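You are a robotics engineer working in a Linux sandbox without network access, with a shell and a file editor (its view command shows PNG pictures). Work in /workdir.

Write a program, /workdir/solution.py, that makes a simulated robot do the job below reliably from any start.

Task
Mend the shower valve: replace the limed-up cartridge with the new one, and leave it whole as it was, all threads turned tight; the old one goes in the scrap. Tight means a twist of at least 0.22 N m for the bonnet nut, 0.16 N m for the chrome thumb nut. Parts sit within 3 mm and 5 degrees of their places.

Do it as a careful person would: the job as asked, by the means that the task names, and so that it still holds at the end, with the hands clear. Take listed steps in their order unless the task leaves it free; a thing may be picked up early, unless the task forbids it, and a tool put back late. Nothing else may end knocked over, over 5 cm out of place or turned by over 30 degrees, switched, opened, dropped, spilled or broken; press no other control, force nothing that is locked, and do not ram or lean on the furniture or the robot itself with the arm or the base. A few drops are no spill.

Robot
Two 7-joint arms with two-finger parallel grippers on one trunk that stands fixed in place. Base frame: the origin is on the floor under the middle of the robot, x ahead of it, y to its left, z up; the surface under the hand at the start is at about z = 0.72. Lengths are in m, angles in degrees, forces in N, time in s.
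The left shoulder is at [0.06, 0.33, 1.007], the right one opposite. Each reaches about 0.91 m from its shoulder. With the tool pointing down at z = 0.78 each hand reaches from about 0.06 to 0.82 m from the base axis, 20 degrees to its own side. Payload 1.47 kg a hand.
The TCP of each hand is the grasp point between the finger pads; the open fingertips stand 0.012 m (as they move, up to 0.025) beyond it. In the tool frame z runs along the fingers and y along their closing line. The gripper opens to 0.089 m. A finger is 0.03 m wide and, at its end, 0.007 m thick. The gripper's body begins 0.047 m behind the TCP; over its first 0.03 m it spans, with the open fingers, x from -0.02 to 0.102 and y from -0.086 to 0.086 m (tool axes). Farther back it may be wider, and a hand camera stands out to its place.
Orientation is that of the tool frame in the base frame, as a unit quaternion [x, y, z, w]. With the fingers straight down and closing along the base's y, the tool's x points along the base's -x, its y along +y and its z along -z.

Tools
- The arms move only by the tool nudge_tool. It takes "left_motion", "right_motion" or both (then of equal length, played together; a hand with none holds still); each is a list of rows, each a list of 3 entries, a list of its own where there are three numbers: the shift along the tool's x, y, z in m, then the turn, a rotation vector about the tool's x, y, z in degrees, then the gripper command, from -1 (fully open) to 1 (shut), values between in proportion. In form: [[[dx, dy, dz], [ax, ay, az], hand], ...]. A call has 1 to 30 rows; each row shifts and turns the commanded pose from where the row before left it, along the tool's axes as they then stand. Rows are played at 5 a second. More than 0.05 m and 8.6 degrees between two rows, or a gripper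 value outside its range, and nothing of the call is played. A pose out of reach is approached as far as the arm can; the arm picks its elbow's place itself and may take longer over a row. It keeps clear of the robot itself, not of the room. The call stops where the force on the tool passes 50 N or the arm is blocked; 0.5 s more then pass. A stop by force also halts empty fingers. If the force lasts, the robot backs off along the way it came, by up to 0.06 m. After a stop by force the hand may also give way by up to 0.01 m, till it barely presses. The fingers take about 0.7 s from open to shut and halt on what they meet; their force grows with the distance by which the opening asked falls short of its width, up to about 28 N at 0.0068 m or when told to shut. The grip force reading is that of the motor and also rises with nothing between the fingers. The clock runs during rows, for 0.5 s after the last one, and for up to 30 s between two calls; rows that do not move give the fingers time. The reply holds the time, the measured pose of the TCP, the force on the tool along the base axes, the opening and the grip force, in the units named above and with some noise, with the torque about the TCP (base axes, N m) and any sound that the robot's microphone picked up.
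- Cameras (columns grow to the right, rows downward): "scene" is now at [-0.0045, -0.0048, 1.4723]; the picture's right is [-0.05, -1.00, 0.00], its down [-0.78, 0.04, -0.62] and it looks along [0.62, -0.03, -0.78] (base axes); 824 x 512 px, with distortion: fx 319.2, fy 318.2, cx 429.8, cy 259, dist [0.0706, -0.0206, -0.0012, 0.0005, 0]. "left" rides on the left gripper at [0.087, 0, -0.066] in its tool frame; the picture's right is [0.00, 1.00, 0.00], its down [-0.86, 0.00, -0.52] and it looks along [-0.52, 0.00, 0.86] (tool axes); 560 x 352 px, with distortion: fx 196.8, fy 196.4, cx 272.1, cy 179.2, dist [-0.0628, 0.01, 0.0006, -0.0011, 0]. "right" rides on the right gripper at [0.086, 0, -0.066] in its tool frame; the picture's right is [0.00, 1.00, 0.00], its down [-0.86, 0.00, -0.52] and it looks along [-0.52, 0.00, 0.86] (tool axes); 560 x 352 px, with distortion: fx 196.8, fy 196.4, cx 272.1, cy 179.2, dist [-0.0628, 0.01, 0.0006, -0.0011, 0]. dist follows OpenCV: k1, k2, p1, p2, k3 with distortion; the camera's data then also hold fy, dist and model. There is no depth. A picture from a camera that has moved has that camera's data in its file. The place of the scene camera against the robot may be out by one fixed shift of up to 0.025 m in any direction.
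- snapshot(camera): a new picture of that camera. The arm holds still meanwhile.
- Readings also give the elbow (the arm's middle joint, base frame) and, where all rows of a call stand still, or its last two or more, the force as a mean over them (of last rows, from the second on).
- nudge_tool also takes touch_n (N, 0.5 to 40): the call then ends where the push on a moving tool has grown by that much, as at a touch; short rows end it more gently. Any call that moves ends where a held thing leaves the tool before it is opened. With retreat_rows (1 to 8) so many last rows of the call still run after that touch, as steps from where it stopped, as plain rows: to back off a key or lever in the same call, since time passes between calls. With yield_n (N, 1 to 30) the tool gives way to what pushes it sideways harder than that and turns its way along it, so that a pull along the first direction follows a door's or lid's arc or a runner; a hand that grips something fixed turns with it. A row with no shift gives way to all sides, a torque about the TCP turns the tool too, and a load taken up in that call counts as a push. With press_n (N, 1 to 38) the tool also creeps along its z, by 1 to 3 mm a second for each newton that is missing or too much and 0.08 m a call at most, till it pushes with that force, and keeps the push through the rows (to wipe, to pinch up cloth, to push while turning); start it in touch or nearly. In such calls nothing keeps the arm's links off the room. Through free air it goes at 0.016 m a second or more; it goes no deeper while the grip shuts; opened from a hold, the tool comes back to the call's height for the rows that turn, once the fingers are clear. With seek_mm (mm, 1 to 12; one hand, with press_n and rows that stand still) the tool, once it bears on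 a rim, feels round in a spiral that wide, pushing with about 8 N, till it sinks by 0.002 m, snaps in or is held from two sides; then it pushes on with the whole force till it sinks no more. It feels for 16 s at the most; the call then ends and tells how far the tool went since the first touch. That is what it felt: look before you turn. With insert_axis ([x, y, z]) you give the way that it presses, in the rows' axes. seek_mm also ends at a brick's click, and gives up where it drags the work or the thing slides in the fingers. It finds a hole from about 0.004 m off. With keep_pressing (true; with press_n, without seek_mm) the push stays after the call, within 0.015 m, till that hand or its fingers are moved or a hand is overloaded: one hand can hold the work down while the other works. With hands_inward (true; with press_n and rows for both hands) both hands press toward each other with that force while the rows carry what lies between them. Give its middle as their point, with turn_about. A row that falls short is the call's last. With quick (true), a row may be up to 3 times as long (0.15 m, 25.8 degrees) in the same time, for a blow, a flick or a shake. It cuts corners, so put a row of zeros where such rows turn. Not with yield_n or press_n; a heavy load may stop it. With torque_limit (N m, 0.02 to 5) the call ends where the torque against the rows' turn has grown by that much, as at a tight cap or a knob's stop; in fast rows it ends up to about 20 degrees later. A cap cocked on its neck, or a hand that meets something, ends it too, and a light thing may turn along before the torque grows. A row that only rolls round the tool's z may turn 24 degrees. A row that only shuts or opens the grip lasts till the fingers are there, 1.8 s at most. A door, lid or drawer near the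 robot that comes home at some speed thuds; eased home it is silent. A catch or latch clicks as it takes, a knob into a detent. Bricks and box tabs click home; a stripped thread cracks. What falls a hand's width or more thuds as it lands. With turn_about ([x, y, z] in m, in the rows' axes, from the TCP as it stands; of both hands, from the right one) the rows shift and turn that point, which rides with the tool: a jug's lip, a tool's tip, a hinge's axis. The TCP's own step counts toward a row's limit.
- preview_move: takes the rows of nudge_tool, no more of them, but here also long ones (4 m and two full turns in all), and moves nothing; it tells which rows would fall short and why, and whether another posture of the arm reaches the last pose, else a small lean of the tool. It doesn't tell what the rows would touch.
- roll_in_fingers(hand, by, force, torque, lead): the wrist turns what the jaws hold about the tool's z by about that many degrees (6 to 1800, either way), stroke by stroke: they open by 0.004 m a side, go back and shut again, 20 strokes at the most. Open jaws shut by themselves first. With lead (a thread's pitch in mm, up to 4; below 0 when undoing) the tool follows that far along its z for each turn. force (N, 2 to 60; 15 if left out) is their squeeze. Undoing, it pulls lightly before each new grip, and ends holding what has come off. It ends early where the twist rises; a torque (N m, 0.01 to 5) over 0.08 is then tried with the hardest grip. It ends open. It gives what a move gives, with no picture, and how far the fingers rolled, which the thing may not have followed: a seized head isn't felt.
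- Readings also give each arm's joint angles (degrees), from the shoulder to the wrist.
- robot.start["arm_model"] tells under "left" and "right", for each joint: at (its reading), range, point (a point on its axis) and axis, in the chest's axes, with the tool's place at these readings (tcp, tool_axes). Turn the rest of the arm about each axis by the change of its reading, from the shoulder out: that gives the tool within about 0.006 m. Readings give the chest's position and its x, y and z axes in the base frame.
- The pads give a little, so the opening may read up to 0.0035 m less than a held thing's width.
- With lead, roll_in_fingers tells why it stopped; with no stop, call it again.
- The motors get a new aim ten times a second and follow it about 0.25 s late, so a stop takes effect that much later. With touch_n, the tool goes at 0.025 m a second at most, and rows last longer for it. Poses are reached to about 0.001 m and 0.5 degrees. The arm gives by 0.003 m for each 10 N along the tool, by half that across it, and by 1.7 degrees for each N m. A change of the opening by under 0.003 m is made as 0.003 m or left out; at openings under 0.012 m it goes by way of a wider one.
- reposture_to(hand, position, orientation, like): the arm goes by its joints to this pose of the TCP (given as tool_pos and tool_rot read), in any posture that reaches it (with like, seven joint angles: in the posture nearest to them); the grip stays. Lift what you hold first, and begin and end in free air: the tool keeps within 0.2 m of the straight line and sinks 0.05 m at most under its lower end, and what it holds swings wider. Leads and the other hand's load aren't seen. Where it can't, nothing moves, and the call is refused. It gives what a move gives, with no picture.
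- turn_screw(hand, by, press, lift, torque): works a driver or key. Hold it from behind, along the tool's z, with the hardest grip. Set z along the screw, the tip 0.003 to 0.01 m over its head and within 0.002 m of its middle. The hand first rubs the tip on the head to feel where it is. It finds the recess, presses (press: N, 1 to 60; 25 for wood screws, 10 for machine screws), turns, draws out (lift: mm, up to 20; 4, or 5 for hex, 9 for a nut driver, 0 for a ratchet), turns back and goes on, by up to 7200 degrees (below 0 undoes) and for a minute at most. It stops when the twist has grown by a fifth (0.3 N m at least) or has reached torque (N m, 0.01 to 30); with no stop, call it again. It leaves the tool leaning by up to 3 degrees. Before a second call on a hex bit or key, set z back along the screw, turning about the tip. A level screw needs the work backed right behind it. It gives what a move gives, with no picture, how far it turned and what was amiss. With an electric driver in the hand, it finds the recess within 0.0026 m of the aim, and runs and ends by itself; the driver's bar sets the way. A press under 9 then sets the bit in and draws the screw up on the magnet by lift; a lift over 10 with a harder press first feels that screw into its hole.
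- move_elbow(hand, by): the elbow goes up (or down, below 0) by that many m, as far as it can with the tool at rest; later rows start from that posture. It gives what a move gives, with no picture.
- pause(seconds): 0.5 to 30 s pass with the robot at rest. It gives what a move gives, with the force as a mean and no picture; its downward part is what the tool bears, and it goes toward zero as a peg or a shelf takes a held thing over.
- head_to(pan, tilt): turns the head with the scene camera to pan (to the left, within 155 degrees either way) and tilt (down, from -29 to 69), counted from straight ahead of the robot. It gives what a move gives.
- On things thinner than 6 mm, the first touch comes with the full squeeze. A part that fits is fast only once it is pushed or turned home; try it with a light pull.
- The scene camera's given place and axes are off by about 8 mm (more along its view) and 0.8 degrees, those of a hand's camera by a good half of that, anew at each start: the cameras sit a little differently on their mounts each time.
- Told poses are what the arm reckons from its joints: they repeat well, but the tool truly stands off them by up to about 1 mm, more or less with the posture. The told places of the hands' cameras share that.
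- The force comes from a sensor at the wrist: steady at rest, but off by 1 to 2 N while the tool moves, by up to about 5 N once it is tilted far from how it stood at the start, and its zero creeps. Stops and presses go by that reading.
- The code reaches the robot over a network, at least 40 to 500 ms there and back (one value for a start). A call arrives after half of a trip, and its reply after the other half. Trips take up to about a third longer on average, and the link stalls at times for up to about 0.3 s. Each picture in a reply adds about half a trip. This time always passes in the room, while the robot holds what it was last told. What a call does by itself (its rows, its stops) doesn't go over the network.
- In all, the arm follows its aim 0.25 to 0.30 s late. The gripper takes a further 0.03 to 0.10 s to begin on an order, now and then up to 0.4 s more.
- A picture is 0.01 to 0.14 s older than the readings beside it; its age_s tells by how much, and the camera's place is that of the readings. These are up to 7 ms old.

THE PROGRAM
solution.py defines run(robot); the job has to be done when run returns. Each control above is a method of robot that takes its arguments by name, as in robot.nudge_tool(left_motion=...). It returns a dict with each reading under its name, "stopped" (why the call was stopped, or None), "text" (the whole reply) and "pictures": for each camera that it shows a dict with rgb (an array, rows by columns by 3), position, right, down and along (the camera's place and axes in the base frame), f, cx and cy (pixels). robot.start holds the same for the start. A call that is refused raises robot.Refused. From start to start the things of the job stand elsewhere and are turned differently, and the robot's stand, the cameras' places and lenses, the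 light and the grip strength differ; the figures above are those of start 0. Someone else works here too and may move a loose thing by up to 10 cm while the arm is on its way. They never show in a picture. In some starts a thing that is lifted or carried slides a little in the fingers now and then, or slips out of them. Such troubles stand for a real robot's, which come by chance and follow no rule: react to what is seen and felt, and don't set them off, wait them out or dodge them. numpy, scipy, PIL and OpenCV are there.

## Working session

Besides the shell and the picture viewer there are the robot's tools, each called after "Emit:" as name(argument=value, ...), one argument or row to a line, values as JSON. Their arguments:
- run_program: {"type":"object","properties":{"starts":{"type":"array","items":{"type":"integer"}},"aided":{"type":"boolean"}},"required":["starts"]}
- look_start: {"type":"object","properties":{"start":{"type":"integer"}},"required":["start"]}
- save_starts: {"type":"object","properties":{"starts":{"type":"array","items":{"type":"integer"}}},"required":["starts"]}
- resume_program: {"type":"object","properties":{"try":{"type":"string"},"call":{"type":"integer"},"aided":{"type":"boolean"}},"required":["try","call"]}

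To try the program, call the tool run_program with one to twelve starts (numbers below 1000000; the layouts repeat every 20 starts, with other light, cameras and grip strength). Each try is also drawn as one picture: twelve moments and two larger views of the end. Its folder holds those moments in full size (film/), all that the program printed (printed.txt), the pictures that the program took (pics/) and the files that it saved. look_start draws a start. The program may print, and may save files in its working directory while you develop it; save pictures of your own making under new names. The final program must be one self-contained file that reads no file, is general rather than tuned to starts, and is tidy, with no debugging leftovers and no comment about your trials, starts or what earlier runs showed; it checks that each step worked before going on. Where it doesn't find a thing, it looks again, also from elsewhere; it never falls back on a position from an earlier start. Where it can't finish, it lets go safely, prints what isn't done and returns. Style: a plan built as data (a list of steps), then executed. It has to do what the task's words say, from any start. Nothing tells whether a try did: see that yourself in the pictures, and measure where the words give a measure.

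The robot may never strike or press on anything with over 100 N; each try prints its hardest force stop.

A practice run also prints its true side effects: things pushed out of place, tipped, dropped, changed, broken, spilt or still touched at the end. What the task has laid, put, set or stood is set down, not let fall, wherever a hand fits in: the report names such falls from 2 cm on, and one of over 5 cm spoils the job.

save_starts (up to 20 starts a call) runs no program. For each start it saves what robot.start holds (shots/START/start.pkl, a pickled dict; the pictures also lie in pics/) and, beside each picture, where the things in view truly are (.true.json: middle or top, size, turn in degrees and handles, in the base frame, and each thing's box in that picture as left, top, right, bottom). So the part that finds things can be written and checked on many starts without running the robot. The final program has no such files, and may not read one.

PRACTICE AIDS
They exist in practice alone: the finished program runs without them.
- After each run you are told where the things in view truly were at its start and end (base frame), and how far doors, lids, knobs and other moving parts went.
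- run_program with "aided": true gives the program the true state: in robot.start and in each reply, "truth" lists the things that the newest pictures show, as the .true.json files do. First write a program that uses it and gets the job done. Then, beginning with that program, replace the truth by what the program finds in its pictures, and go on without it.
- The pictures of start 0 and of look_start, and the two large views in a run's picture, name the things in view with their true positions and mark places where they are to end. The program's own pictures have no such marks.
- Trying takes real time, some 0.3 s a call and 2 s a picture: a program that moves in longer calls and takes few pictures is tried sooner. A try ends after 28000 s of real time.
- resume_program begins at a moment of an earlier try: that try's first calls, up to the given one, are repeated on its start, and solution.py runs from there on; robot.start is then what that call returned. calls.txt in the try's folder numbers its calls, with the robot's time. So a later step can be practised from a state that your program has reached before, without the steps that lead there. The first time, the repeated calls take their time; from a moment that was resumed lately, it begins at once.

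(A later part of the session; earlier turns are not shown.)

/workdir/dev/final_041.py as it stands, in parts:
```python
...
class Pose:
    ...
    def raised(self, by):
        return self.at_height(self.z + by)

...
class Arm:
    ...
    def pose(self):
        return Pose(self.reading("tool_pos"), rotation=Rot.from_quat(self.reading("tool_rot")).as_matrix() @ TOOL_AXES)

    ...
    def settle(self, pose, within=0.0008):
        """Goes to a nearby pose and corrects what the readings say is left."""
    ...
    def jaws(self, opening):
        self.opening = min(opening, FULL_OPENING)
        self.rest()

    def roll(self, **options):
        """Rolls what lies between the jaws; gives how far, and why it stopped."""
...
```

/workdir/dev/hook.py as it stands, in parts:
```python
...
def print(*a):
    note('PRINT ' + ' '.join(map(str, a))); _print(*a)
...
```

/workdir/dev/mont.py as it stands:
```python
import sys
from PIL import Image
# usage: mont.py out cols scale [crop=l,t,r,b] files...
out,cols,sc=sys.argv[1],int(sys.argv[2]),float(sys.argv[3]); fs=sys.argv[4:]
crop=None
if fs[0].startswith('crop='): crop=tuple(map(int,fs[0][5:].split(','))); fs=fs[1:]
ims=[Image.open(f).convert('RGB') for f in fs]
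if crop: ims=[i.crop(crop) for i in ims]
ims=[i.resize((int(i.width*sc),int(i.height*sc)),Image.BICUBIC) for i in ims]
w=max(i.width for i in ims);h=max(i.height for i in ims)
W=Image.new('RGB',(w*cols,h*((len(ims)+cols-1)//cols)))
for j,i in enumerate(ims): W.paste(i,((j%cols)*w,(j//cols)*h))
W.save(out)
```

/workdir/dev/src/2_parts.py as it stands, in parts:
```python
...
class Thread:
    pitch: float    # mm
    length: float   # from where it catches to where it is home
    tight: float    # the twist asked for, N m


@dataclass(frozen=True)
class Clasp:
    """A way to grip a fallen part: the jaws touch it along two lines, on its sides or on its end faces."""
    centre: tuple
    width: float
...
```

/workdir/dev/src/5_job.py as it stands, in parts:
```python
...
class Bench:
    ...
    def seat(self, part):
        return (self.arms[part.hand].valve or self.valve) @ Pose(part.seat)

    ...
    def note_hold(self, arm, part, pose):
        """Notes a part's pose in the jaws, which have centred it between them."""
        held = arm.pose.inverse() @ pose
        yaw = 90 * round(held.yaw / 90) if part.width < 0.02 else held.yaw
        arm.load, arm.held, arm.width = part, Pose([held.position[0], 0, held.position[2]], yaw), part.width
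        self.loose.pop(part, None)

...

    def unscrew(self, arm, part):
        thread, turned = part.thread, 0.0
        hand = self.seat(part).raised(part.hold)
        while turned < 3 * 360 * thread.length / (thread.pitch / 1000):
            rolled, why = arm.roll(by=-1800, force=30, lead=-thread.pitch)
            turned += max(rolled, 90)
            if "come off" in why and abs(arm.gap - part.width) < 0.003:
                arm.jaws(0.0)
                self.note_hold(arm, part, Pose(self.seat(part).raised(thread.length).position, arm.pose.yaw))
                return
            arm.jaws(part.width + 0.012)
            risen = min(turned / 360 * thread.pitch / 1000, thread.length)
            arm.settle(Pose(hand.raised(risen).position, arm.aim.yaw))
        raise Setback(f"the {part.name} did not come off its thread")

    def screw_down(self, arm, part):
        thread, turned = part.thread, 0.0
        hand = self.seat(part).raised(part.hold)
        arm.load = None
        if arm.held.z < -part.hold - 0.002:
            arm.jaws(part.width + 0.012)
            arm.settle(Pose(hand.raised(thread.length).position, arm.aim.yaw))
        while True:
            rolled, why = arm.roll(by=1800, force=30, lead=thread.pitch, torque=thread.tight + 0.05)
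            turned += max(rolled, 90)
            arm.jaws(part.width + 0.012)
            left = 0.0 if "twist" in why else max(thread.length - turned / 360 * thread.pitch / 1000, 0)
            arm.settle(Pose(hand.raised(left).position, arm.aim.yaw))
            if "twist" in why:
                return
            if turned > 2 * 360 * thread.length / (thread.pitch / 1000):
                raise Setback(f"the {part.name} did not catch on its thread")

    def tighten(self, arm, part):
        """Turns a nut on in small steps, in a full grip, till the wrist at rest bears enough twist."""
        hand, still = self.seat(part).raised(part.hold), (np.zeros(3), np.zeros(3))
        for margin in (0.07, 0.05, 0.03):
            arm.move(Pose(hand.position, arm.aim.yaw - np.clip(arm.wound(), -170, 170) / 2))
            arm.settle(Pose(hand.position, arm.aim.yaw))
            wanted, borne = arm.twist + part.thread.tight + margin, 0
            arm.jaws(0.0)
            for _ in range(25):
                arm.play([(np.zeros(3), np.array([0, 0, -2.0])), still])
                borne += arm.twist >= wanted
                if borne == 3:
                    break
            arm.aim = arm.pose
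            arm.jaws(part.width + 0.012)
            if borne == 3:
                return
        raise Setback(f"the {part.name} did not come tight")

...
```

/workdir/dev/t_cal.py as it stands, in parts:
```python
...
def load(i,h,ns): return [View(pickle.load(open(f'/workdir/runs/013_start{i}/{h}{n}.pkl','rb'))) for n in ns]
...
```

View /workdir/runs/041_start221/film.png

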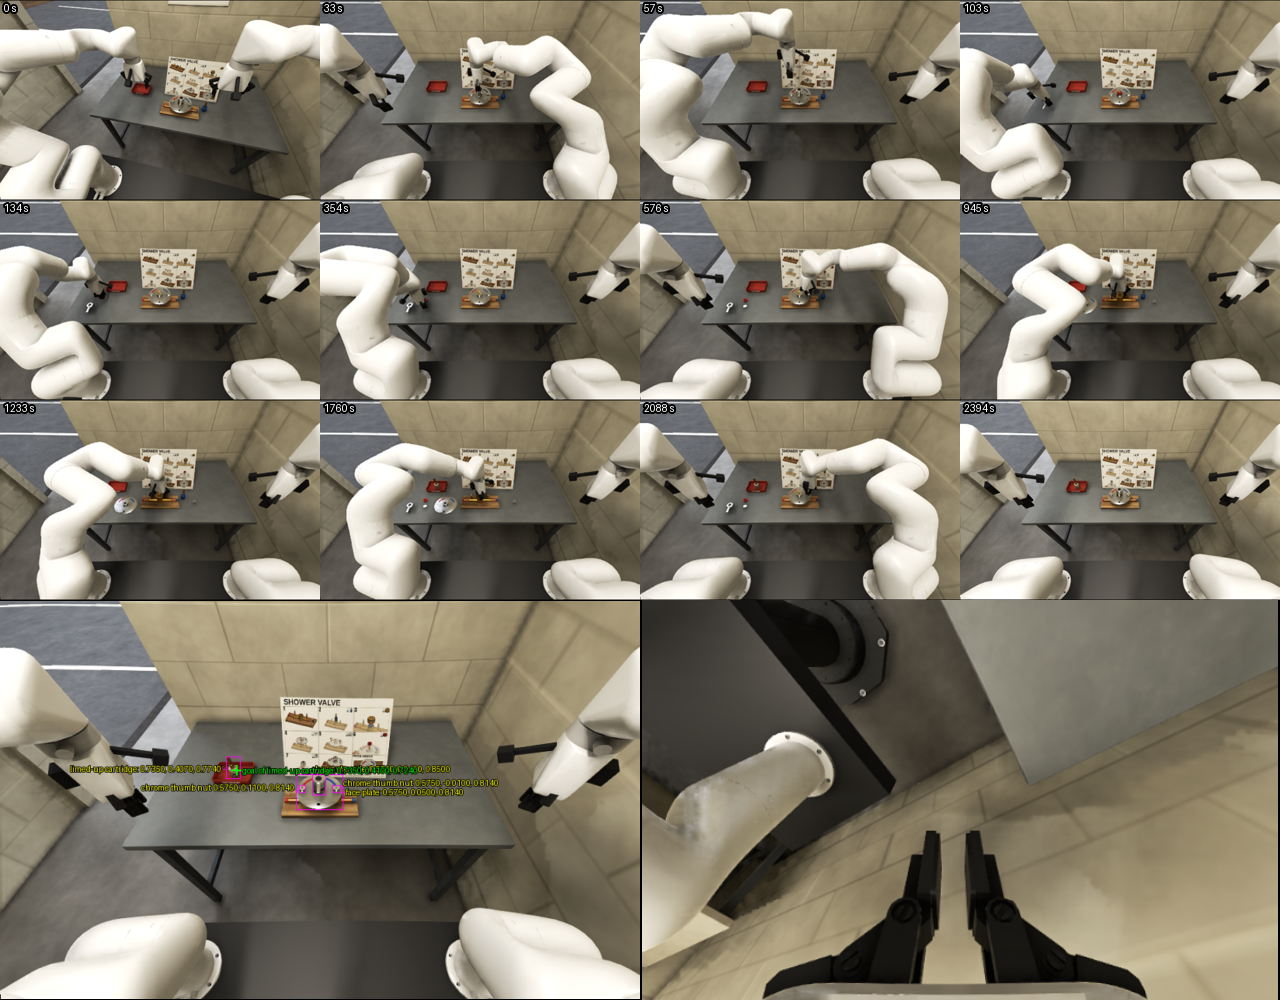

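```bash
cd /workdir; for d in runs/041_*; do echo $(basename $d) $(grep roll_in $d/calls.txt | awk '{printf "%s ",$1}'); done; sed -n 118,185p runs/041_start221/calls.txt | tr '\n' ';'; echo; for r in $(ls -d runs/03[3-5]* | head -6); do grep -A40 '== undo the bonnet' $r/trace.txt | grep 'unscrew>roll' | cut -c1-330; done
cat > solution.py <<'E'
import numpy as np
def show(r):
    print([x for x in r['text'].split('\n') if not x.startswith(('right_','chest','head'))])
    print([(t['name'],t.get('centre'),t['yaw'],t.get('tilt')) for t in r.get('truth') or [] if 'bonnet' in t['name'] or 'cartridge' in t['name']])
def run(robot):
    show(robot.start)
    show(robot.snapshot(camera='left'))
    for k in range(6):
        r=robot.roll_in_fingers(hand='left',by=-360,force=30,lead=-1.5); show(r)
        s=robot.snapshot(camera='left'); print([(t['name'],t.get('centre'),t['yaw'],t.get('tilt')) for t in s.get('truth') or [] if 'bonnet' in t['name']])
        if 'come off' in r['text']: break
E
```

```text
041_start212 68 71 74 91 94 97 128 131 202 254 259 262 306 310 314
041_start213 66 69 72 89 92 95 125 128 199 253 256 261 301 304 307
041_start214 68 72 75 92 95 98 130 133 201 261 264 268 310 313 317
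041_start215 67 70 73 90 93 96 124 127 194 257 260 263 309 312 315
041_start216 67 70 73 90 94 98 125 128 198 264 268 271 320 324 327
041_start217 68 73 77 94 97 100 127 131 200 251 254 257 304 308 312
041_start218 69 72 75 92 95 98 127 130 227 365 368 371 403 407 410
041_start219 90 93 96 114 119 122 154 157 235 293 296 299 347 350 353
041_start220 69 74 77 95 98 101 133 136 205 258 261 265 306 309 312
041_start221 67 70 73 90 93 96 128 131 134 137 147 150 153 156 161 172 175 179 246 303 306 312 382 385 388
041_start222 65 68 71 87 90 93 122 125 196 253 256 259 299 305 309
041_start223 67 70 73 90 93 96 123 126 195 248 254 258 295 298 301
118 637.8 s nudge_tool;119 641.7 s nudge_tool;120 642.9 s nudge_tool;121 644.3 s nudge_tool;122 645.5 s nudge_tool;123 649.0 s nudge_tool;124 651.6 s nudge_tool;125 652.6 s nudge_tool;126 653.6 s nudge_tool;127 655.3 s nudge_tool;128 729.6 s roll_in_fingers;129 730.6 s nudge_tool;130 731.6 s nudge_tool;131 807.4 s roll_in_fingers;132 809.0 s nudge_tool;133 810.0 s nudge_tool;134 872.6 s roll_in_fingers;135 874.1 s nudge_tool;136 875.1 s nudge_tool;137 945.2 s roll_in_fingers;138 946.7 s nudge_tool;139 947.8 s nudge_tool;140 950.1 s nudge_tool;141 951.4 s nudge_tool;142 958.3 s nudge_tool;143 959.5 s nudge_tool;144 962.1 s nudge_tool;145 963.1 s nudge_tool;146 964.8 s nudge_tool;147 1027.5 s roll_in_fingers;148 1028.5 s nudge_tool;149 1029.5 s nudge_tool;150 1099.5 s roll_in_fingers;151 1100.5 s nudge_tool;152 1101.5 s nudge_tool;153 1167.5 s roll_in_fingers;154 1169.1 s nudge_tool;155 1170.1 s nudge_tool;156 1233.3 s roll_in_fingers;157 1234.8 s nudge_tool;158 1235.9 s nudge_tool;159 1236.9 s nudge_tool;160 1237.9 s nudge_tool;161 1300.5 s roll_in_fingers;162 1302.0 s nudge_tool;163 1303.0 s nudge_tool;164 1305.4 s nudge_tool;165 1307.0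 s nudge_tool;166 1313.9 s nudge_tool;167 1315.1 s nudge_tool;168 1317.7 s nudge_tool;169 1318.7 s nudge_tool;170 1319.7 s nudge_tool;171 1321.4 s nudge_tool;172 1390.6 s roll_in_fingers;173 1392.1 s nudge_tool;174 1393.2 s nudge_tool;175 1456.7 s roll_in_fingers;176 1458.2 s nudge_tool;177 1459.2 s nudge_tool;178 1460.2 s nudge_tool;179 1505.8 s roll_in_fingers;180 1506.8 s nudge_tool;181 1511.2 s nudge_tool;182 1518.3 s nudge_tool;183 1520.9 s nudge_tool;184 1525.4 s nudge_tool;185 1526.6 s nudge_tool;
125 t707 l lift_off>unscrew>roll p 0.5751 0.0507 0.8166 e -0.1 0.3 -18.6 F 0.1 0.1 0.0 Tz -0.01 g 0.0667 0 j7 176 fingers rolled: -971.0 | strokes: 7
128 t742 l lift_off>unscrew>roll p 0.5750 0.0509 0.8216 e 0.2 -0.2 -18.6 F 0.4 0.2 -2.0 Tz -0.01 g 0.0531 28 j7 175 fingers rolled: -360.0 | strokes: 3 | stopped: it has come off its thread and is still held
124 t680 l lift_off>unscrew>roll p 0.5752 0.0500 0.8158 e -0.4 -0.2 -18.9 F 0.3 0.0 0.4 Tz 0.02 g 0.0668 0 j7 176 fingers rolled: -971.0 | strokes: 7
127 t729 l lift_off>unscrew>roll p 0.5746 0.0508 0.8235 e -0.4 0.2 -19.5 F 0.2 -0.1 -1.6 Tz 0.03 g 0.0532 28 j7 175 fingers rolled: -540.0 | strokes: 4 | stopped: it has come off its thread and is still held
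129 t714 l lift_off>unscrew>roll p 0.5749 0.0506 0.8163 e 0.4 0.6 -19.4 F 0.1 -0.1 -0.2 Tz -0.01 g 0.0667 0 j7 175 fingers rolled: -971.0 | strokes: 7
134 t750 l lift_off>unscrew>roll p 0.5750 0.0511 0.8207 e 0.1 0.4 -19.7 F 0.2 0.0 -2.0 Tz -0.01 g 0.0531 27 j7 175 fingers rolled: -360.0 | strokes: 3 | stopped: it has come off its thread and is still held
129 t670 l lift_off>unscrew>roll p 0.5751 0.0496 0.8161 e 0.7 0.0 -19.3 F 0.2 -0.1 0.1 Tz 0.02 g 0.0668 0 j7 175 fingers rolled: -791.0 | strokes: 6
132 t703 l lift_off>unscrew>roll p 0.5740 0.0504 0.8213 e 0.0 0.0 -19.6 F 0.2 -0.1 -1.4 Tz 0.03 g 0.0532 28 j7 176 fingers rolled: -360.0 | strokes: 3 | stopped: it has come off its thread and is still held
129 t695 l lift_off>unscrew>roll p 0.5753 0.0496 0.8181 e 0.2 0.8 -19.0 F 0.3 0.0 0.4 Tz 0.03 g 0.0668 0 j7 176 fingers rolled: -971.0 | strokes: 7
132 t728 l lift_off>unscrew>roll p 0.5742 0.0494 0.8230 e 0.2 0.5 -19.0 F 0.4 -0.2 -1.6 Tz 0.03 g 0.0532 28 j7 175 fingers rolled: -360.0 | strokes: 3 | stopped: it has come off its thread and is still held
125 t700 l lift_off>unscrew>roll p 0.4754 0.0499 0.8160 e -0.1 0.3 -19.0 F 0.1 -0.3 0.5 Tz -0.02 g 0.0667 0 j7 175 fingers rolled: -971.0 | strokes: 7
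130 t721 l lift_off>unscrew>roll p 0.4753 0.0500 0.8211 e 0.0 -0.1 -19.0 F -0.1 0.2 -1.2 Tz -0.02 g 0.0533 28 j7 176 fingers rolled: -180.0 | strokes: 2 | stopped: it has come off its thread and is still held
```

Emit:
resume_program(
  try="041_start221",
  call=131,
  aided=true,
)

```text
start 221: the program ran to its end; ended at 1020 s after 13 calls; force stops 0; side effects: valve worn is still touched; picture: runs/042_start221/film.png
truly, at the start (base frame, m): new cartridge middle [0.62, -0.126, 0.77], turned 96.0 degrees; face plate middle [0.575, 0.05, 0.814], turned -90.0 degrees; stop ring middle [0.575, 0.05, 0.83], turned -90.0 degrees; shower handle middle [0.555, 0.05, 0.85], turned -90.0 degrees; chrome thumb nut middle [0.575, 0.11, 0.814], turned -90.0 degrees; chrome thumb nut middle [0.575, -0.01, 0.814], turned -90.0 degrees; scrap top [0.735, 0.41, 0.724], turned -90.0 degrees; scrap tray middle [0.735, 0.41, 0.735], turned -90.0 degrees
truly, at the end (base frame, m): new cartridge middle [0.62, -0.126, 0.77], turned 96.0 degrees; face plate middle [0.557, 0.308, 0.73], turned -91.0 degrees; bonnet nut middle [0.575, 0.05, 0.793], turned 153.0 degrees; chrome thumb nut middle [0.575, -0.21, 0.727], turned 60.0 degrees; limed-up cartridge middle [0.573, 0.05, 0.811], turned -85.0 degrees; scrap top [0.735, 0.41, 0.724], turned -90.0 degrees; shower valve leaflet middle [0.819, -0.01, 0.853], turned -92.0 degrees; scrap tray middle [0.735, 0.41, 0.735], turned -90.0 degrees
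eft_mean force: [-0.68, -3.41, 0.25]', 'left_wrist_torque: [0.02, -0.01, -0.02]', 'left_finger_gap: 0.016', 'left_gripper_force: 28.1', 'left_joint angles: [23.1, 30.3, 6.1, 98.6, -4.0, 50.5, 3.6]', 'left_elbow: [0.2349, 0.2487, 1.2341]', 'fingers rolled: -170.0', 'strokes: 2', 'stopped: the grip shut on nothing']
[('new cartridge', [0.62, -0.126, 0.77], 96.0, 0), ('bonnet nut', [0.575, 0.05, 0.793], 154.0, 0), ('limed-up cartridge', [0.574, 0.051, 0.807], -88.0, 2)]
[('bonnet nut', [0.575, 0.05, 0.793], 154.0, 0)]
['time_s: 948.7', 'left_tool_pos: [0.5767, 0.0504, 0.8361]', 'left_tool_rot: [0.997, 0.073, 0.005, 0.006]', 'left_wrist_force: [0.1, -0.7, 0.3]', 'left_mean force: [0.13, -0.71, 0.32]', 'left_wrist_torque: [0.12, 0.01, -0.03]', 'left_finger_gap: 0.0248', 'left_gripper_force: 0.1', 'left_joint angles: [27.5, 29.9, 1.0, 98.6, -0.4, 50.6, 37.0]', 'left_elbow: [0.23, 0.2411, 1.2352]', 'fingers rolled: -183.0', 'strokes: 5', 'stopped: it turns too hard, or the strokes slip, at about 0.28 N m']
[('new cartridge', [0.62, -0.126, 0.77], 96.0, 0), ('bonnet nut', [0.575, 0.05, 0.793], 153.0, 0), ('limed-up cartridge', [0.573, 0.05, 0.806], -89.0, 0)]
[('bonnet nut', [0.575, 0.05, 0.793], 153.0, 0)]
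['time_s: 1003.1', 'left_tool_pos: [0.5756, 0.0502, 0.8372]', 'left_tool_rot: [0.998, 0.064, 0.006, 0.002]', 'left_wrist_force: [0.4, -0.8, 0.2]', 'left_mean force: [0.41, -0.83, 0.09]', 'left_wrist_torque: [0.13, 0.04, -0.03]', 'left_finger_gap: 0.0248', 'left_gripper_force: 0.0', 'left_joint angles: [27.7, 29.8, 1.0, 98.6, -0.8, 50.8, 36.3]', 'left_elbow: [0.2291, 0.24, 1.2348]', 'fingers rolled: -360.0', 'strokes: 7']
[('new cartridge', [0.62, -0.126, 0.77], 96.0, 0), ('bonnet nut', [0.575, 0.05, 0.793], 153.0, 0), ('limed-up cartridge', [0.573, 0.05, 0.806], -85.0, 0)]
[('bonnet nut', [0.575, 0.05, 0.793], 153.0, 0)]
['time_s: 1019.4', 'left_tool_pos: [0.5752, 0.0511, 0.8421]', 'left_tool_rot: [0.199, 0.98, -0.002, 0.005]', 'left_wrist_force: [-0.1, -1.1, -1.0]', 'left_wrist_torque: [0.1, -0.01, -0.03]', 'left_finger_gap: 0.016', 'left_gripper_force: 27.8', 'left_joint angles: [50.1, 31.9, -25.7, 98.2, 16.7, 53.1, 174.8]', 'left_elbow: [0.203, 0.1953, 1.2311]', 'fingers rolled: -151.0', 'strokes: 3', 'stopped: it has come off its thread and is still held']
[('new cartridge', [0.62, -0.126, 0.77], 96.0, 0), ('bonnet nut', [0.575, 0.05, 0.793], 153.0, 0), ('limed-up cartridge', [0.573, 0.05, 0.811], -85.0, 0)]
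[('bonnet nut', [0.575, 0.05, 0.793], 153.0, 0)]
```

```bash
cd /workdir; cp solution.py dev/x_bonnet.py; cp dev/final_041.py solution.py
```

```text
(no output)
```

```bash
cd /workdir; sed -E "s/'left_(joint angles|elbow|mean force|tool_rot): \[[^]]*\]', ?//g; s/\('new cartridge'[^)]*\), //" runs/042_start221/printed.txt | cut -c1-330; ls runs/042_start221/pics; python3 dev/mont.py pics/a.png 3 0.9 $(ls runs/042_start221/pics/*left.png | head -6)
```

```text
['time_s: 807.4', 'left_tool_pos: [0.5762, 0.0492, 0.8224]', 'left_wrist_force: [0.3, -0.5, 0.0]', 'left_wrist_torque: [0.11, 0.03, -0.02]', 'left_finger_gap: 0.0668', 'left_gripper_force: 0.0', 'fingers rolled: -900.0', 'strokes: 6']
[('new cartridge', [0.62, -0.126, 0.77], 96.0, 0)]
['taken']
[('bonnet nut', [0.575, 0.05, 0.793], -18.0, 0), ('limed-up cartridge', [0.573, 0.05, 0.806], -90.0, 0)]
['time_s: 841.6', 'left_tool_pos: [0.5754, 0.0496, 0.824]', 'left_wrist_force: [0.3, -0.6, 0.0]', 'left_wrist_torque: [0.11, 0.02, -0.02]', 'left_finger_gap: 0.0668', 'left_gripper_force: 0.2', 'fingers rolled: -360.0', 'strokes: 3']
[('bonnet nut', [0.575, 0.05, 0.793], -18.0, 0), ('limed-up cartridge', [0.573, 0.05, 0.806], -90.0, 0)]
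[('bonnet nut', [0.575, 0.05, 0.793], -18.0, 0)]
['time_s: 888.8', 'left_tool_pos: [0.5756, 0.0501, 0.8288]', 'left_wrist_force: [-0.1, -0.6, 0.0]', 'left_wrist_torque: [0.11, -0.04, -0.02]', 'left_finger_gap: 0.0668', 'left_gripper_force: 0.0', 'fingers rolled: -360.0', 'strokes: 4']
[('bonnet nut', [0.575, 0.05, 0.793], -18.0, 0), ('limed-up cartridge', [0.573, 0.05, 0.806], -90.0, 0)]
[('bonnet nut', [0.575, 0.05, 0.793], -18.0, 0)]
['time_s: 912.4', 'left_tool_pos: [0.5774, 0.0511, 0.8348]', 'left_wrist_force: [-0.2, -1.8, -0.1]', 'left_wrist_torque: [0.02, -0.01, -0.02]', 'left_finger_gap: 0.016', 'left_gripper_force: 28.1', 'fingers rolled: -170.0', 'strokes: 2', 'stopped: the grip shut on nothing']
[('bonnet nut', [0.575, 0.05, 0.793], 154.0, 0), ('limed-up cartridge', [0.574, 0.051, 0.807], -88.0, 2)]
[('bonnet nut', [0.575, 0.05, 0.793], 154.0, 0)]
['time_s: 948.7', 'left_tool_pos: [0.5767, 0.0504, 0.8361]', 'left_wrist_force: [0.1, -0.7, 0.3]', 'left_wrist_torque: [0.12, 0.01, -0.03]', 'left_finger_gap: 0.0248', 'left_gripper_force: 0.1', 'fingers rolled: -183.0', 'strokes: 5', 'stopped: it turns too hard, or the strokes slip, at about 0.28 N m']
[('bonnet nut', [0.575, 0.05, 0.793], 153.0, 0), ('limed-up cartridge', [0.573, 0.05, 0.806], -89.0, 0)]
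[('bonnet nut', [0.575, 0.05, 0.793], 153.0, 0)]
['time_s: 1003.1', 'left_tool_pos: [0.5756, 0.0502, 0.8372]', 'left_wrist_force: [0.4, -0.8, 0.2]', 'left_wrist_torque: [0.13, 0.04, -0.03]', 'left_finger_gap: 0.0248', 'left_gripper_force: 0.0', 'fingers rolled: -360.0', 'strokes: 7']
[('bonnet nut', [0.575, 0.05, 0.793], 153.0, 0), ('limed-up cartridge', [0.573, 0.05, 0.806], -85.0, 0)]
[('bonnet nut', [0.575, 0.05, 0.793], 153.0, 0)]
['time_s: 1019.4', 'left_tool_pos: [0.5752, 0.0511, 0.8421]', 'left_wrist_force: [-0.1, -1.1, -1.0]', 'left_wrist_torque: [0.1, -0.01, -0.03]', 'left_finger_gap: 0.016', 'left_gripper_force: 27.8', 'fingers rolled: -151.0', 'strokes: 3', 'stopped: it has come off its thread and is still held']
[('bonnet nut', [0.575, 0.05, 0.793], 153.0, 0), ('limed-up cartridge', [0.573, 0.05, 0.811], -85.0, 0)]
[('bonnet nut', [0.575, 0.05, 0.793], 153.0, 0)]
166_left.json
166_left.png
168_left.json
168_left.png
171_left.json
171_left.png
173_left.json
173_left.png
176_left.json
176_left.png
179_left.json
179_left.png
181_left.json
181_left.png
```

View /workdir/pics/a.png

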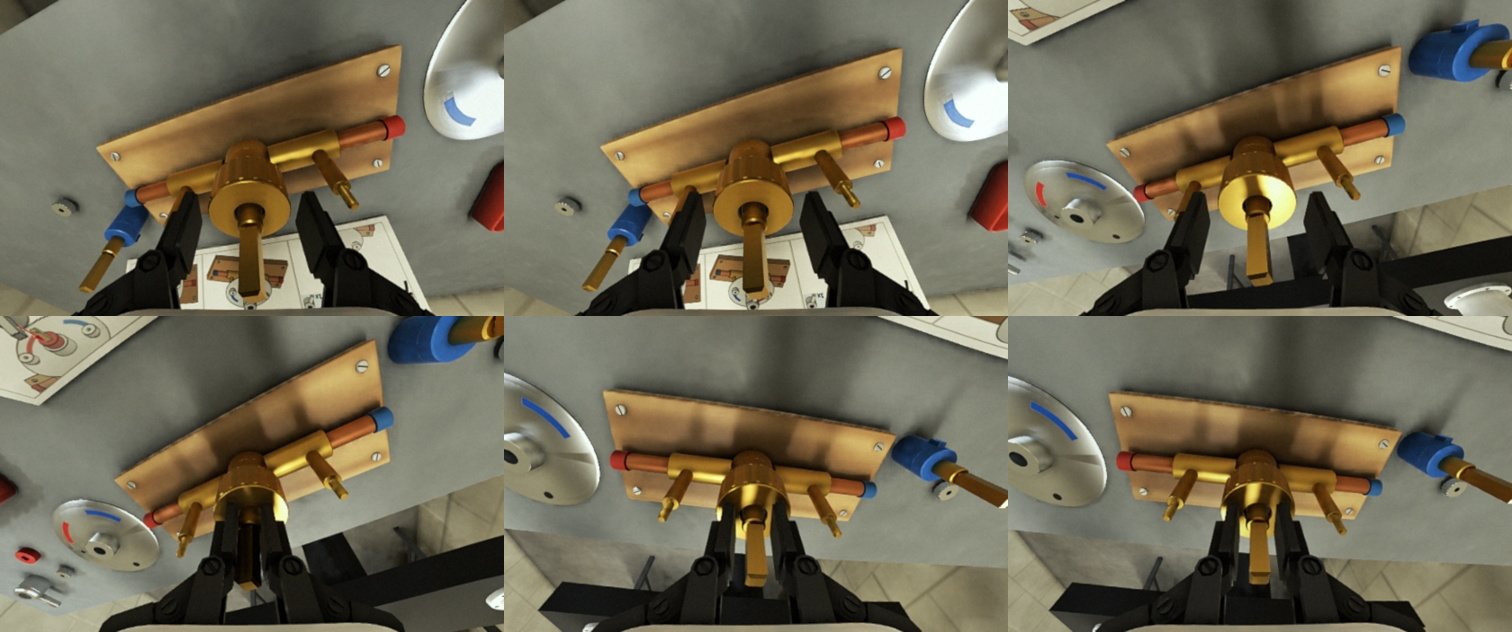

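```bash
cd /workdir; cat > solution.py <<'E'
import numpy as np
def show(robot,r):
    s=robot.snapshot(camera='left')
    print(r['left_tool_pos'],r['left_wrist_force'],r['left_wrist_torque'],r['left_finger_gap'],r['stopped'],[(t.get('centre'),t['yaw'],t.get('tilt')) for t in s.get('truth') or [] if 'bonnet' in t['name'] or 'limed' in t['name']])
def run(robot):
    Z=[0,0,0]
    show(robot,robot.nudge_tool(left_motion=[[[0,0,0.005],Z,-0.5]]))
    show(robot,robot.nudge_tool(left_motion=[[Z,Z,1]]))
    for k in range(6):
        r=robot.nudge_tool(left_motion=[[[0,0,-0.001],Z,1]]*2,touch_n=6); show(robot,r)
        if r['stopped']: break
E
```

```text
(no output)
```

Emit:
resume_program(
  try="041_start221",
  call=131,
  aided=true,
)

```text
start 221: the program ran to its end; ended at 821 s after 16 calls; force stops 0; side effects: valve bonnet is still touched; picture: runs/043_start221/film.png
truly, at the start (base frame, m): new cartridge middle [0.62, -0.126, 0.77], turned 96.0 degrees; face plate middle [0.575, 0.05, 0.814], turned -90.0 degrees; stop ring middle [0.575, 0.05, 0.83], turned -90.0 degrees; shower handle middle [0.555, 0.05, 0.85], turned -90.0 degrees; chrome thumb nut middle [0.575, 0.11, 0.814], turned -90.0 degrees; chrome thumb nut middle [0.575, -0.01, 0.814], turned -90.0 degrees; scrap top [0.735, 0.41, 0.724], turned -90.0 degrees; scrap tray middle [0.735, 0.41, 0.735], turned -90.0 degrees
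truly, at the end (base frame, m): new cartridge middle [0.62, -0.126, 0.77], turned 96.0 degrees; face plate middle [0.557, 0.308, 0.73], turned -91.0 degrees; bonnet nut middle [0.574, 0.049, 0.804], turned -18.0 degrees; chrome thumb nut middle [0.575, -0.21, 0.727], turned 60.0 degrees; limed-up cartridge middle [0.573, 0.05, 0.806], turned -90.0 degrees; scrap top [0.735, 0.41, 0.724], turned -90.0 degrees; shower valve leaflet middle [0.819, -0.01, 0.853], turned -92.0 degrees; scrap tray middle [0.735, 0.41, 0.735], turned -90.0 degrees
[0.5767, 0.0492, 0.818] [0.3, -0.3, 0.0] [0.06, 0.02, -0.01] 0.0668 None [([0.575, 0.05, 0.793], -18.0, 0), ([0.573, 0.05, 0.806], -90.0, 0)]
[0.5766, 0.0492, 0.8179] [0.3, -0.4, 0.1] [0.07, 0.03, -0.01] 0.0532 None [([0.575, 0.05, 0.793], -18.0, 0), ([0.573, 0.05, 0.806], -90.0, 0)]
[0.5766, 0.0494, 0.8191] [0.5, -0.6, -1.5] [0.1, -0.01, -0.02] 0.0532 None [([0.575, 0.05, 0.795], -18.0, 0), ([0.573, 0.05, 0.806], -90.0, 0)]
[0.5766, 0.0494, 0.821] [0.2, -0.5, -1.7] [0.09, 0.01, -0.02] 0.0532 None [([0.575, 0.05, 0.796], -18.0, 0), ([0.573, 0.05, 0.806], -90.0, 0)]
[0.5763, 0.0493, 0.8226] [0.2, -0.6, -1.9] [0.1, 0.01, -0.02] 0.0532 None [([0.574, 0.05, 0.798], -18.0, 0), ([0.573, 0.05, 0.806], -90.0, 0)]
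[0.5761, 0.0497, 0.8248] [0.2, -0.7, -1.8] [0.12, 0.0, -0.02] 0.0532 None [([0.574, 0.05, 0.8], -18.0, 0), ([0.573, 0.05, 0.806], -90.0, 0)]
[0.5759, 0.0496, 0.8267] [0.4, -0.5, -1.7] [0.08, 0.04, -0.02] 0.0532 None [([0.574, 0.05, 0.802], -18.0, 0), ([0.573, 0.05, 0.806], -90.0, 0)]
[0.5756, 0.0489, 0.829] [0.2, -0.4, -1.8] [0.08, 0.01, -0.01] 0.0532 None [([0.574, 0.049, 0.804], -18.0, 0), ([0.573, 0.05, 0.806], -90.0, 0)]
```

```bash
cd /workdir; cp solution.py dev/x_bonnet2.py; cp dev/final_041.py solution.py; cat runs/043*/printed.txt
```

```text
[0.5767, 0.0492, 0.818] [0.3, -0.3, 0.0] [0.06, 0.02, -0.01] 0.0668 None [([0.575, 0.05, 0.793], -18.0, 0), ([0.573, 0.05, 0.806], -90.0, 0)]
[0.5766, 0.0492, 0.8179] [0.3, -0.4, 0.1] [0.07, 0.03, -0.01] 0.0532 None [([0.575, 0.05, 0.793], -18.0, 0), ([0.573, 0.05, 0.806], -90.0, 0)]
[0.5766, 0.0494, 0.8191] [0.5, -0.6, -1.5] [0.1, -0.01, -0.02] 0.0532 None [([0.575, 0.05, 0.795], -18.0, 0), ([0.573, 0.05, 0.806], -90.0, 0)]
[0.5766, 0.0494, 0.821] [0.2, -0.5, -1.7] [0.09, 0.01, -0.02] 0.0532 None [([0.575, 0.05, 0.796], -18.0, 0), ([0.573, 0.05, 0.806], -90.0, 0)]
[0.5763, 0.0493, 0.8226] [0.2, -0.6, -1.9] [0.1, 0.01, -0.02] 0.0532 None [([0.574, 0.05, 0.798], -18.0, 0), ([0.573, 0.05, 0.806], -90.0, 0)]
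[0.5761, 0.0497, 0.8248] [0.2, -0.7, -1.8] [0.12, 0.0, -0.02] 0.0532 None [([0.574, 0.05, 0.8], -18.0, 0), ([0.573, 0.05, 0.806], -90.0, 0)]
[0.5759, 0.0496, 0.8267] [0.4, -0.5, -1.7] [0.08, 0.04, -0.02] 0.0532 None [([0.574, 0.05, 0.802], -18.0, 0), ([0.573, 0.05, 0.806], -90.0, 0)]
[0.5756, 0.0489, 0.829] [0.2, -0.4, -1.8] [0.08, 0.01, -0.01] 0.0532 None [([0.574, 0.049, 0.804], -18.0, 0), ([0.573, 0.05, 0.806], -90.0, 0)]
```

```bash
cd /workdir; for s in 215 216 219; do echo $s; grep -v nudge_tool runs/041_start$s/calls.txt | awk '{printf "%s:%s ",$1,substr($4,1,4)}'; echo; ls runs/041_start$s/pics | grep png | tr '\n' ' '; echo; done
```

```text
215
2:move 4:move 5:head 6:snap 7:move 9:snap 11:snap 13:snap 15:snap 17:snap 23:move 25:snap 27:snap 29:snap 31:snap 33:snap 67:roll 70:roll 73:roll 83:move 90:roll 93:roll 96:roll 105:move 107:move 124:roll 127:roll 145:snap 152:snap 154:move 156:snap 164:snap 179:move 181:snap 190:snap 194:roll 210:snap 219:snap 232:move 234:snap 244:snap 246:snap 253:snap 257:roll 260:roll 263:roll 290:move 292:snap 300:snap 306:snap 309:roll 312:roll 315:roll 331:snap 340:snap 354:snap 361:snap 373:snap 375:move 
000_left.png 000_right.png 000_scene.png 008_scene.png 012_right.png 014_right.png 017_right.png 019_right.png 022_right.png 034_left.png 036_left.png 039_left.png 041_left.png 044_left.png 179_left.png 186_left.png 190_right.png 199_right.png 216_left.png 226_left.png 247_left.png 256_left.png 272_right.png 282_right.png 284_right.png 291_right.png 334_left.png 342_left.png 348_left.png 375_left.png 384_left.png 398_left.png 406_left.png 418_left.png 
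216
2:move 4:move 5:head 6:snap 8:snap 10:snap 12:snap 14:snap 16:snap 22:move 24:snap 26:snap 28:snap 30:snap 32:snap 67:roll 70:roll 73:roll 83:move 90:roll 94:roll 98:roll 107:move 125:roll 128:roll 137:move 146:snap 153:snap 155:move 156:move 158:snap 167:snap 181:move 183:snap 192:snap 198:roll 214:snap 223:snap 238:move 240:snap 250:snap 252:snap 259:snap 264:roll 268:roll 271:roll 306:move 308:snap 316:snap 320:roll 324:roll 327:roll 353:snap 362:snap 376:snap 384:snap 395:snap 397:move 
000_left.png 000_right.png 000_scene.png 007_scene.png 009_right.png 012_right.png 014_right.png 017_right.png 019_right.png 030_left.png 033_left.png 035_left.png 038_left.png 040_left.png 176_left.png 183_left.png 188_right.png 198_right.png 214_left.png 224_left.png 247_left.png 256_left.png 274_right.png 284_right.png 286_right.png 293_right.png 346_left.png 354_left.png 393_left.png 402_left.png 416_left.png 425_left.png 436_left.png 
219
2:move 4:move 5:head 6:snap 8:snap 10:snap 12:snap 14:snap 16:snap 22:move 24:move 26:snap 28:move 30:snap 32:move 34:snap 36:move 38:snap 40:move 42:snap 45:move 51:move 68:move 69:repo 83:move 90:roll 93:roll 96:roll 106:move 107:repo 109:move 114:roll 119:roll 122:roll 131:move 134:move 148:move 154:roll 157:roll 168:move 169:repo 177:snap 184:move 186:snap 188:move 190:snap 199:snap 213:move 215:move 217:snap 220:move 228:snap 235:roll 251:move 252:repo 254:snap 257:move 264:snap 276:move 278:snap 288:snap 293:roll 296:roll 299:roll 326:move 328:move 330:snap 333:move 341:snap 347:roll 350:roll 353:roll 378:move 380:snap 387:snap 399:snap 401:snap 408:snap 420:snap 422:move 423:repo 
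000_left.png 000_right.png 000_scene.png 008_scene.png 011_right.png 013_right.png 016_right.png 018_right.png 021_right.png 035_left.png 040_left.png 046_left.png 052_left.png 058_left.png 217_left.png 226_left.png 231_right.png 240_right.png 259_left.png 270_left.png 297_left.png 307_left.png 322_right.png 332_right.png 376_left.png 387_left.png 428_left.png 436_left.png 448_left.png 450_left.png 457_left.png 469_left.png 
```

```bash
cd /workdir/dev; python3 - <<'E'
p='src/5_job.py'; s=open(p).read()
a=s.index("    def unscrew(self"); b=s.index("    def screw_down(self")
s=s[:a]+'''    def unscrew(self, arm, part):
        """Rolls a nut till it comes off, or has turned far more than its thread allows, and holds it."""
        thread, turned = part.thread, 0.0
        hand = self.seat(part).raised(part.hold)
        while turned < 1.6 * thread.turn:
            rolled, why = arm.roll(by=-1800, force=30, lead=-thread.pitch)
            turned += max(rolled, 90)
            if "come off" in why and abs(arm.gap - part.width) < 0.003:
                break
            arm.jaws(part.width + 0.012)
            risen = min(turned / thread.turn, 1) * thread.length
            arm.settle(Pose(hand.raised(risen).position, arm.aim.yaw))
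        arm.jaws(0.0)
        self.note_hold(arm, part, Pose(self.seat(part).raised(thread.length).position, arm.pose.yaw))

'''+s[b:]
def rep(o,n):
    global s
    assert s.count(o)==1,o
    s=s.replace(o,n)
rep("max(thread.length - turned / 360 * thread.pitch / 1000, 0)","max(1 - turned / thread.turn, 0) * thread.length")
rep("if turned > 2 * 360 * thread.length / (thread.pitch / 1000):","if turned > 2 * thread.turn:")
rep('''            wanted, borne = arm.twist + part.thread.tight + margin, 0
''','''            idle, borne = arm.twist, []
''')
rep('''                borne += arm.twist >= wanted
                if borne == 3:
                    break
''','''                if arm.twist - idle >= part.thread.tight + margin:
                    borne.append(arm.twist - idle)
                if len(borne) == 3:
                    break
''')
rep('''            if borne == 3:
                return
''','''            if len(borne) == 3:
                print(f"The {part.name} is tight: it bore {max(borne):.2f} N m.")
                return
''')
open(p,'w').write(s)
p='src/2_parts.py'; s=open(p).read()
rep('''    tight: float    # the twist asked for, N m
''','''    tight: float    # the twist asked for, N m

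    @property
    def turn(self):
        """How far a nut turns over that length."""
        return 360 * self.length / (self.pitch / 1000)
''')
open(p,'w').write(s)
E
./build.sh; diff final_041.py ../solution.py
```

```text
1781 ../solution.py
203a204,208
>     @property
>     def turn(self):
>         """How far a nut turns over that length."""
>         return 360 * self.length / (self.pitch / 1000)
> 
1368a1374
>         """Rolls a nut till it comes off, or has turned far more than its thread allows, and holds it."""
1371c1377
<         while turned < 3 * 360 * thread.length / (thread.pitch / 1000):
---
>         while turned < 1.6 * thread.turn:
1375,1377c1381
<                 arm.jaws(0.0)
<                 self.note_hold(arm, part, Pose(self.seat(part).raised(thread.length).position, arm.pose.yaw))
<                 return
---
>                 break
1379c1383
<             risen = min(turned / 360 * thread.pitch / 1000, thread.length)
---
>             risen = min(turned / thread.turn, 1) * thread.length
1381c1385,1386
<         raise Setback(f"the {part.name} did not come off its thread")
---
>         arm.jaws(0.0)
>         self.note_hold(arm, part, Pose(self.seat(part).raised(thread.length).position, arm.pose.yaw))
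1394c1399
<             left = 0.0 if "twist" in why else max(thread.length - turned / 360 * thread.pitch / 1000, 0)
---
>             left = 0.0 if "twist" in why else max(1 - turned / thread.turn, 0) * thread.length
1398c1403
<             if turned > 2 * 360 * thread.length / (thread.pitch / 1000):
---
>             if turned > 2 * thread.turn:
1407c1412
<             wanted, borne = arm.twist + part.thread.tight + margin, 0
---
>             idle, borne = arm.twist, []
1411,1412c1416,1418
<                 borne += arm.twist >= wanted
<                 if borne == 3:
---
>                 if arm.twist - idle >= part.thread.tight + margin:
>                     borne.append(arm.twist - idle)
>                 if len(borne) == 3:
1416c1422,1423
<             if borne == 3:
---
>             if len(borne) == 3:
>                 print(f"The {part.name} is tight: it bore {max(borne):.2f} N m.")
```

```bash
cd /workdir; python3 dev/mont.py pics/a.png 3 0.9 runs/041_start215/pics/{272,282,284}_right.png runs/041_start216/pics/{274,284,286}_right.png; python3 - <<'E'
import json
for f in ['215/pics/272','215/pics/282','215/pics/284','216/pics/274','216/pics/284','216/pics/286']:
    print(f,json.load(open(f'/workdir/runs/041_start{f}_right.json'))['position'])
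E
```

```text
215/pics/272 [0.4375, -0.165, 0.8765]
215/pics/282 [0.436, -0.1671, 0.8773]
215/pics/284 [0.4955, -0.164, 0.877]
216/pics/274 [0.4793, -0.2584, 0.875]
216/pics/284 [0.4815, -0.2585, 0.8753]
216/pics/286 [0.4215, -0.2877, 0.8752]
```

View /workdir/pics/a.png

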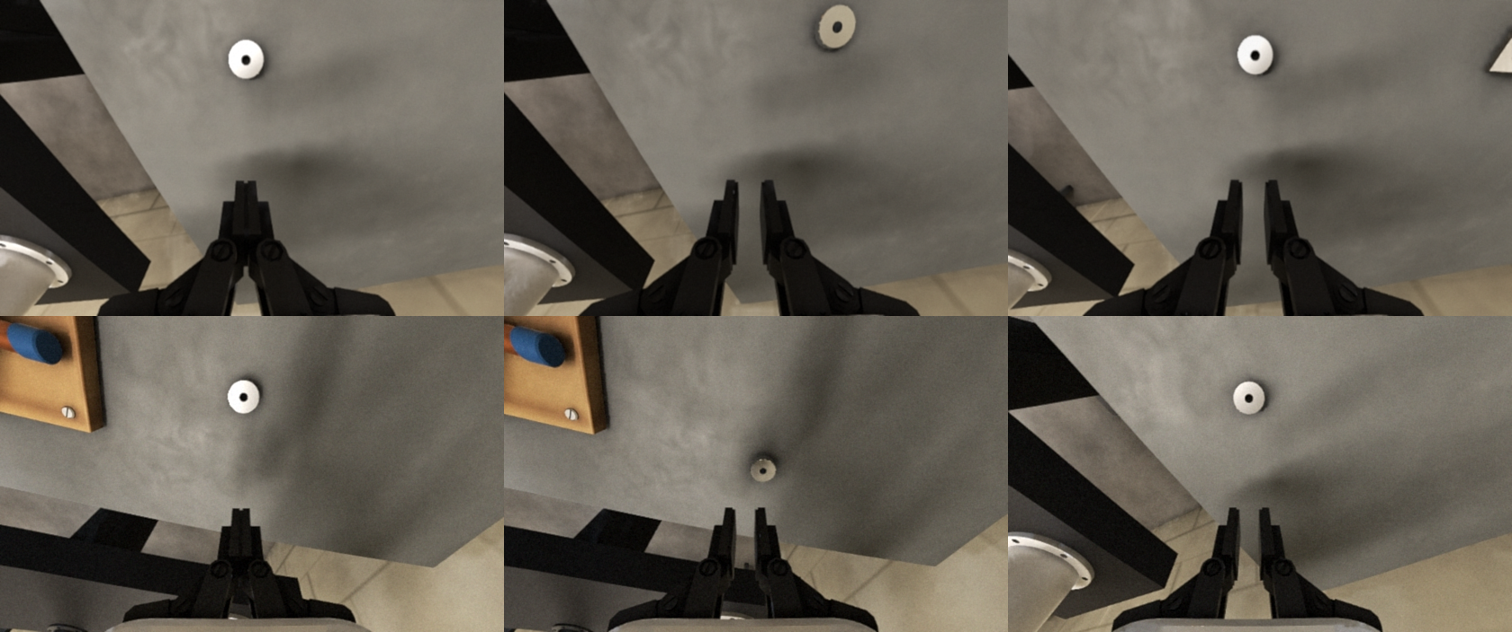

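View /workdir/runs/041_start219/film.png

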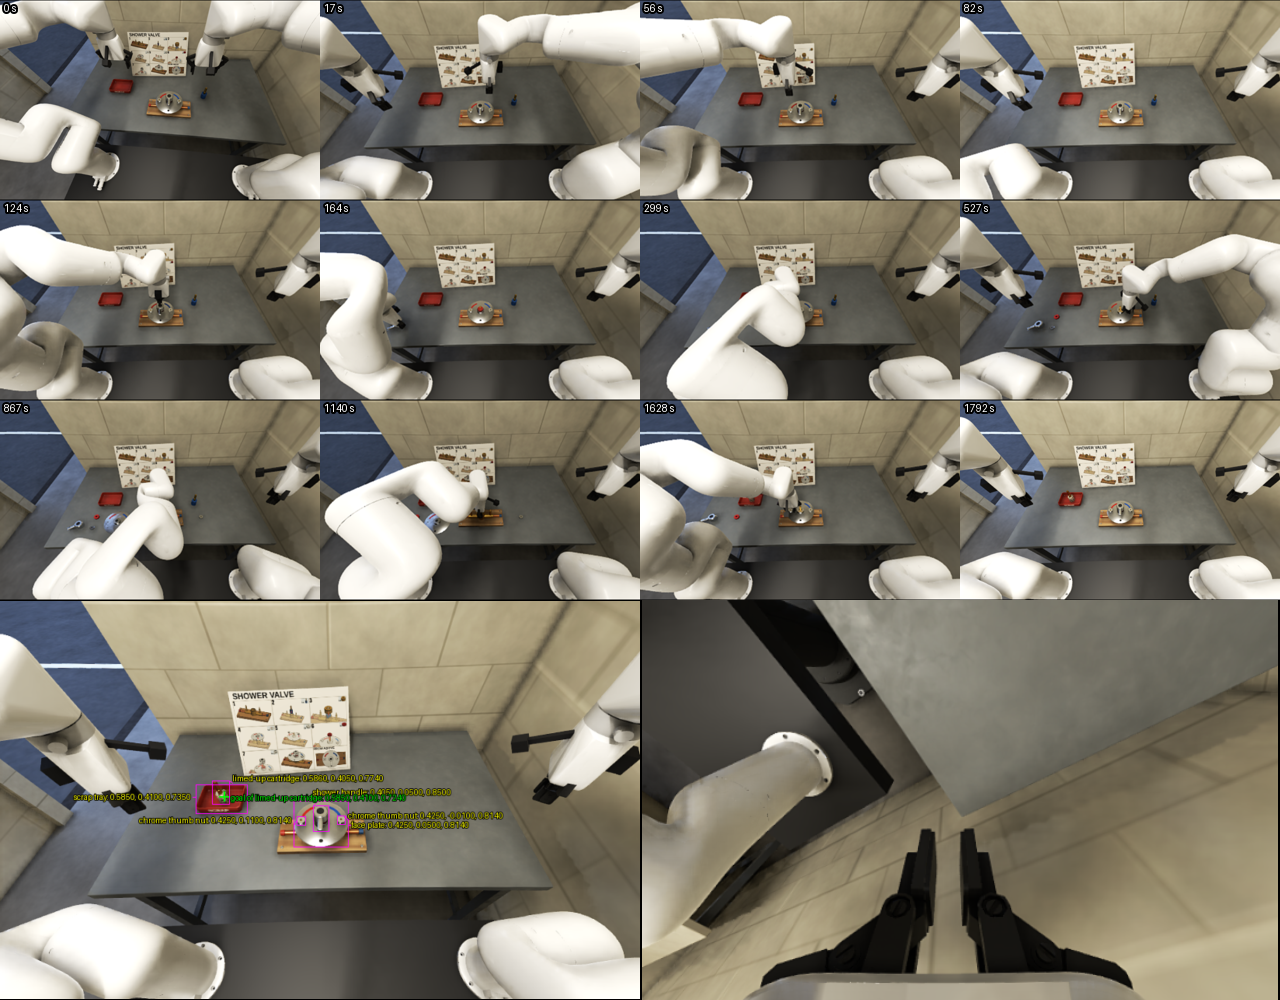

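View /workdir/runs/041_start218/film.png

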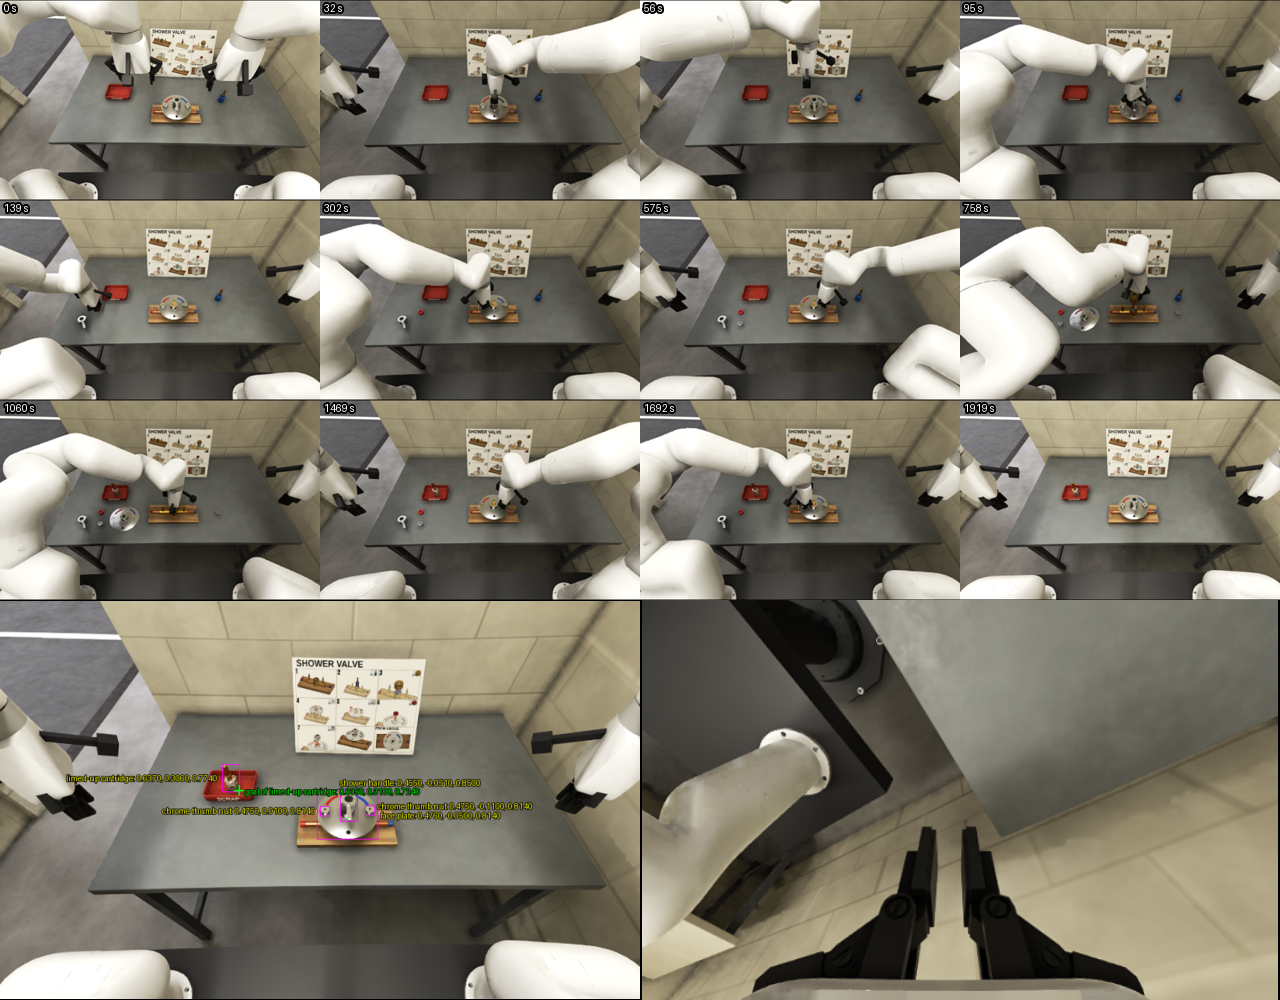

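Emit:
save_starts(
  starts=[219],
)

```text
shots/219: start.pkl, pics/000_scene.true.json, pics/000_right.true.json, pics/000_left.true.json
```

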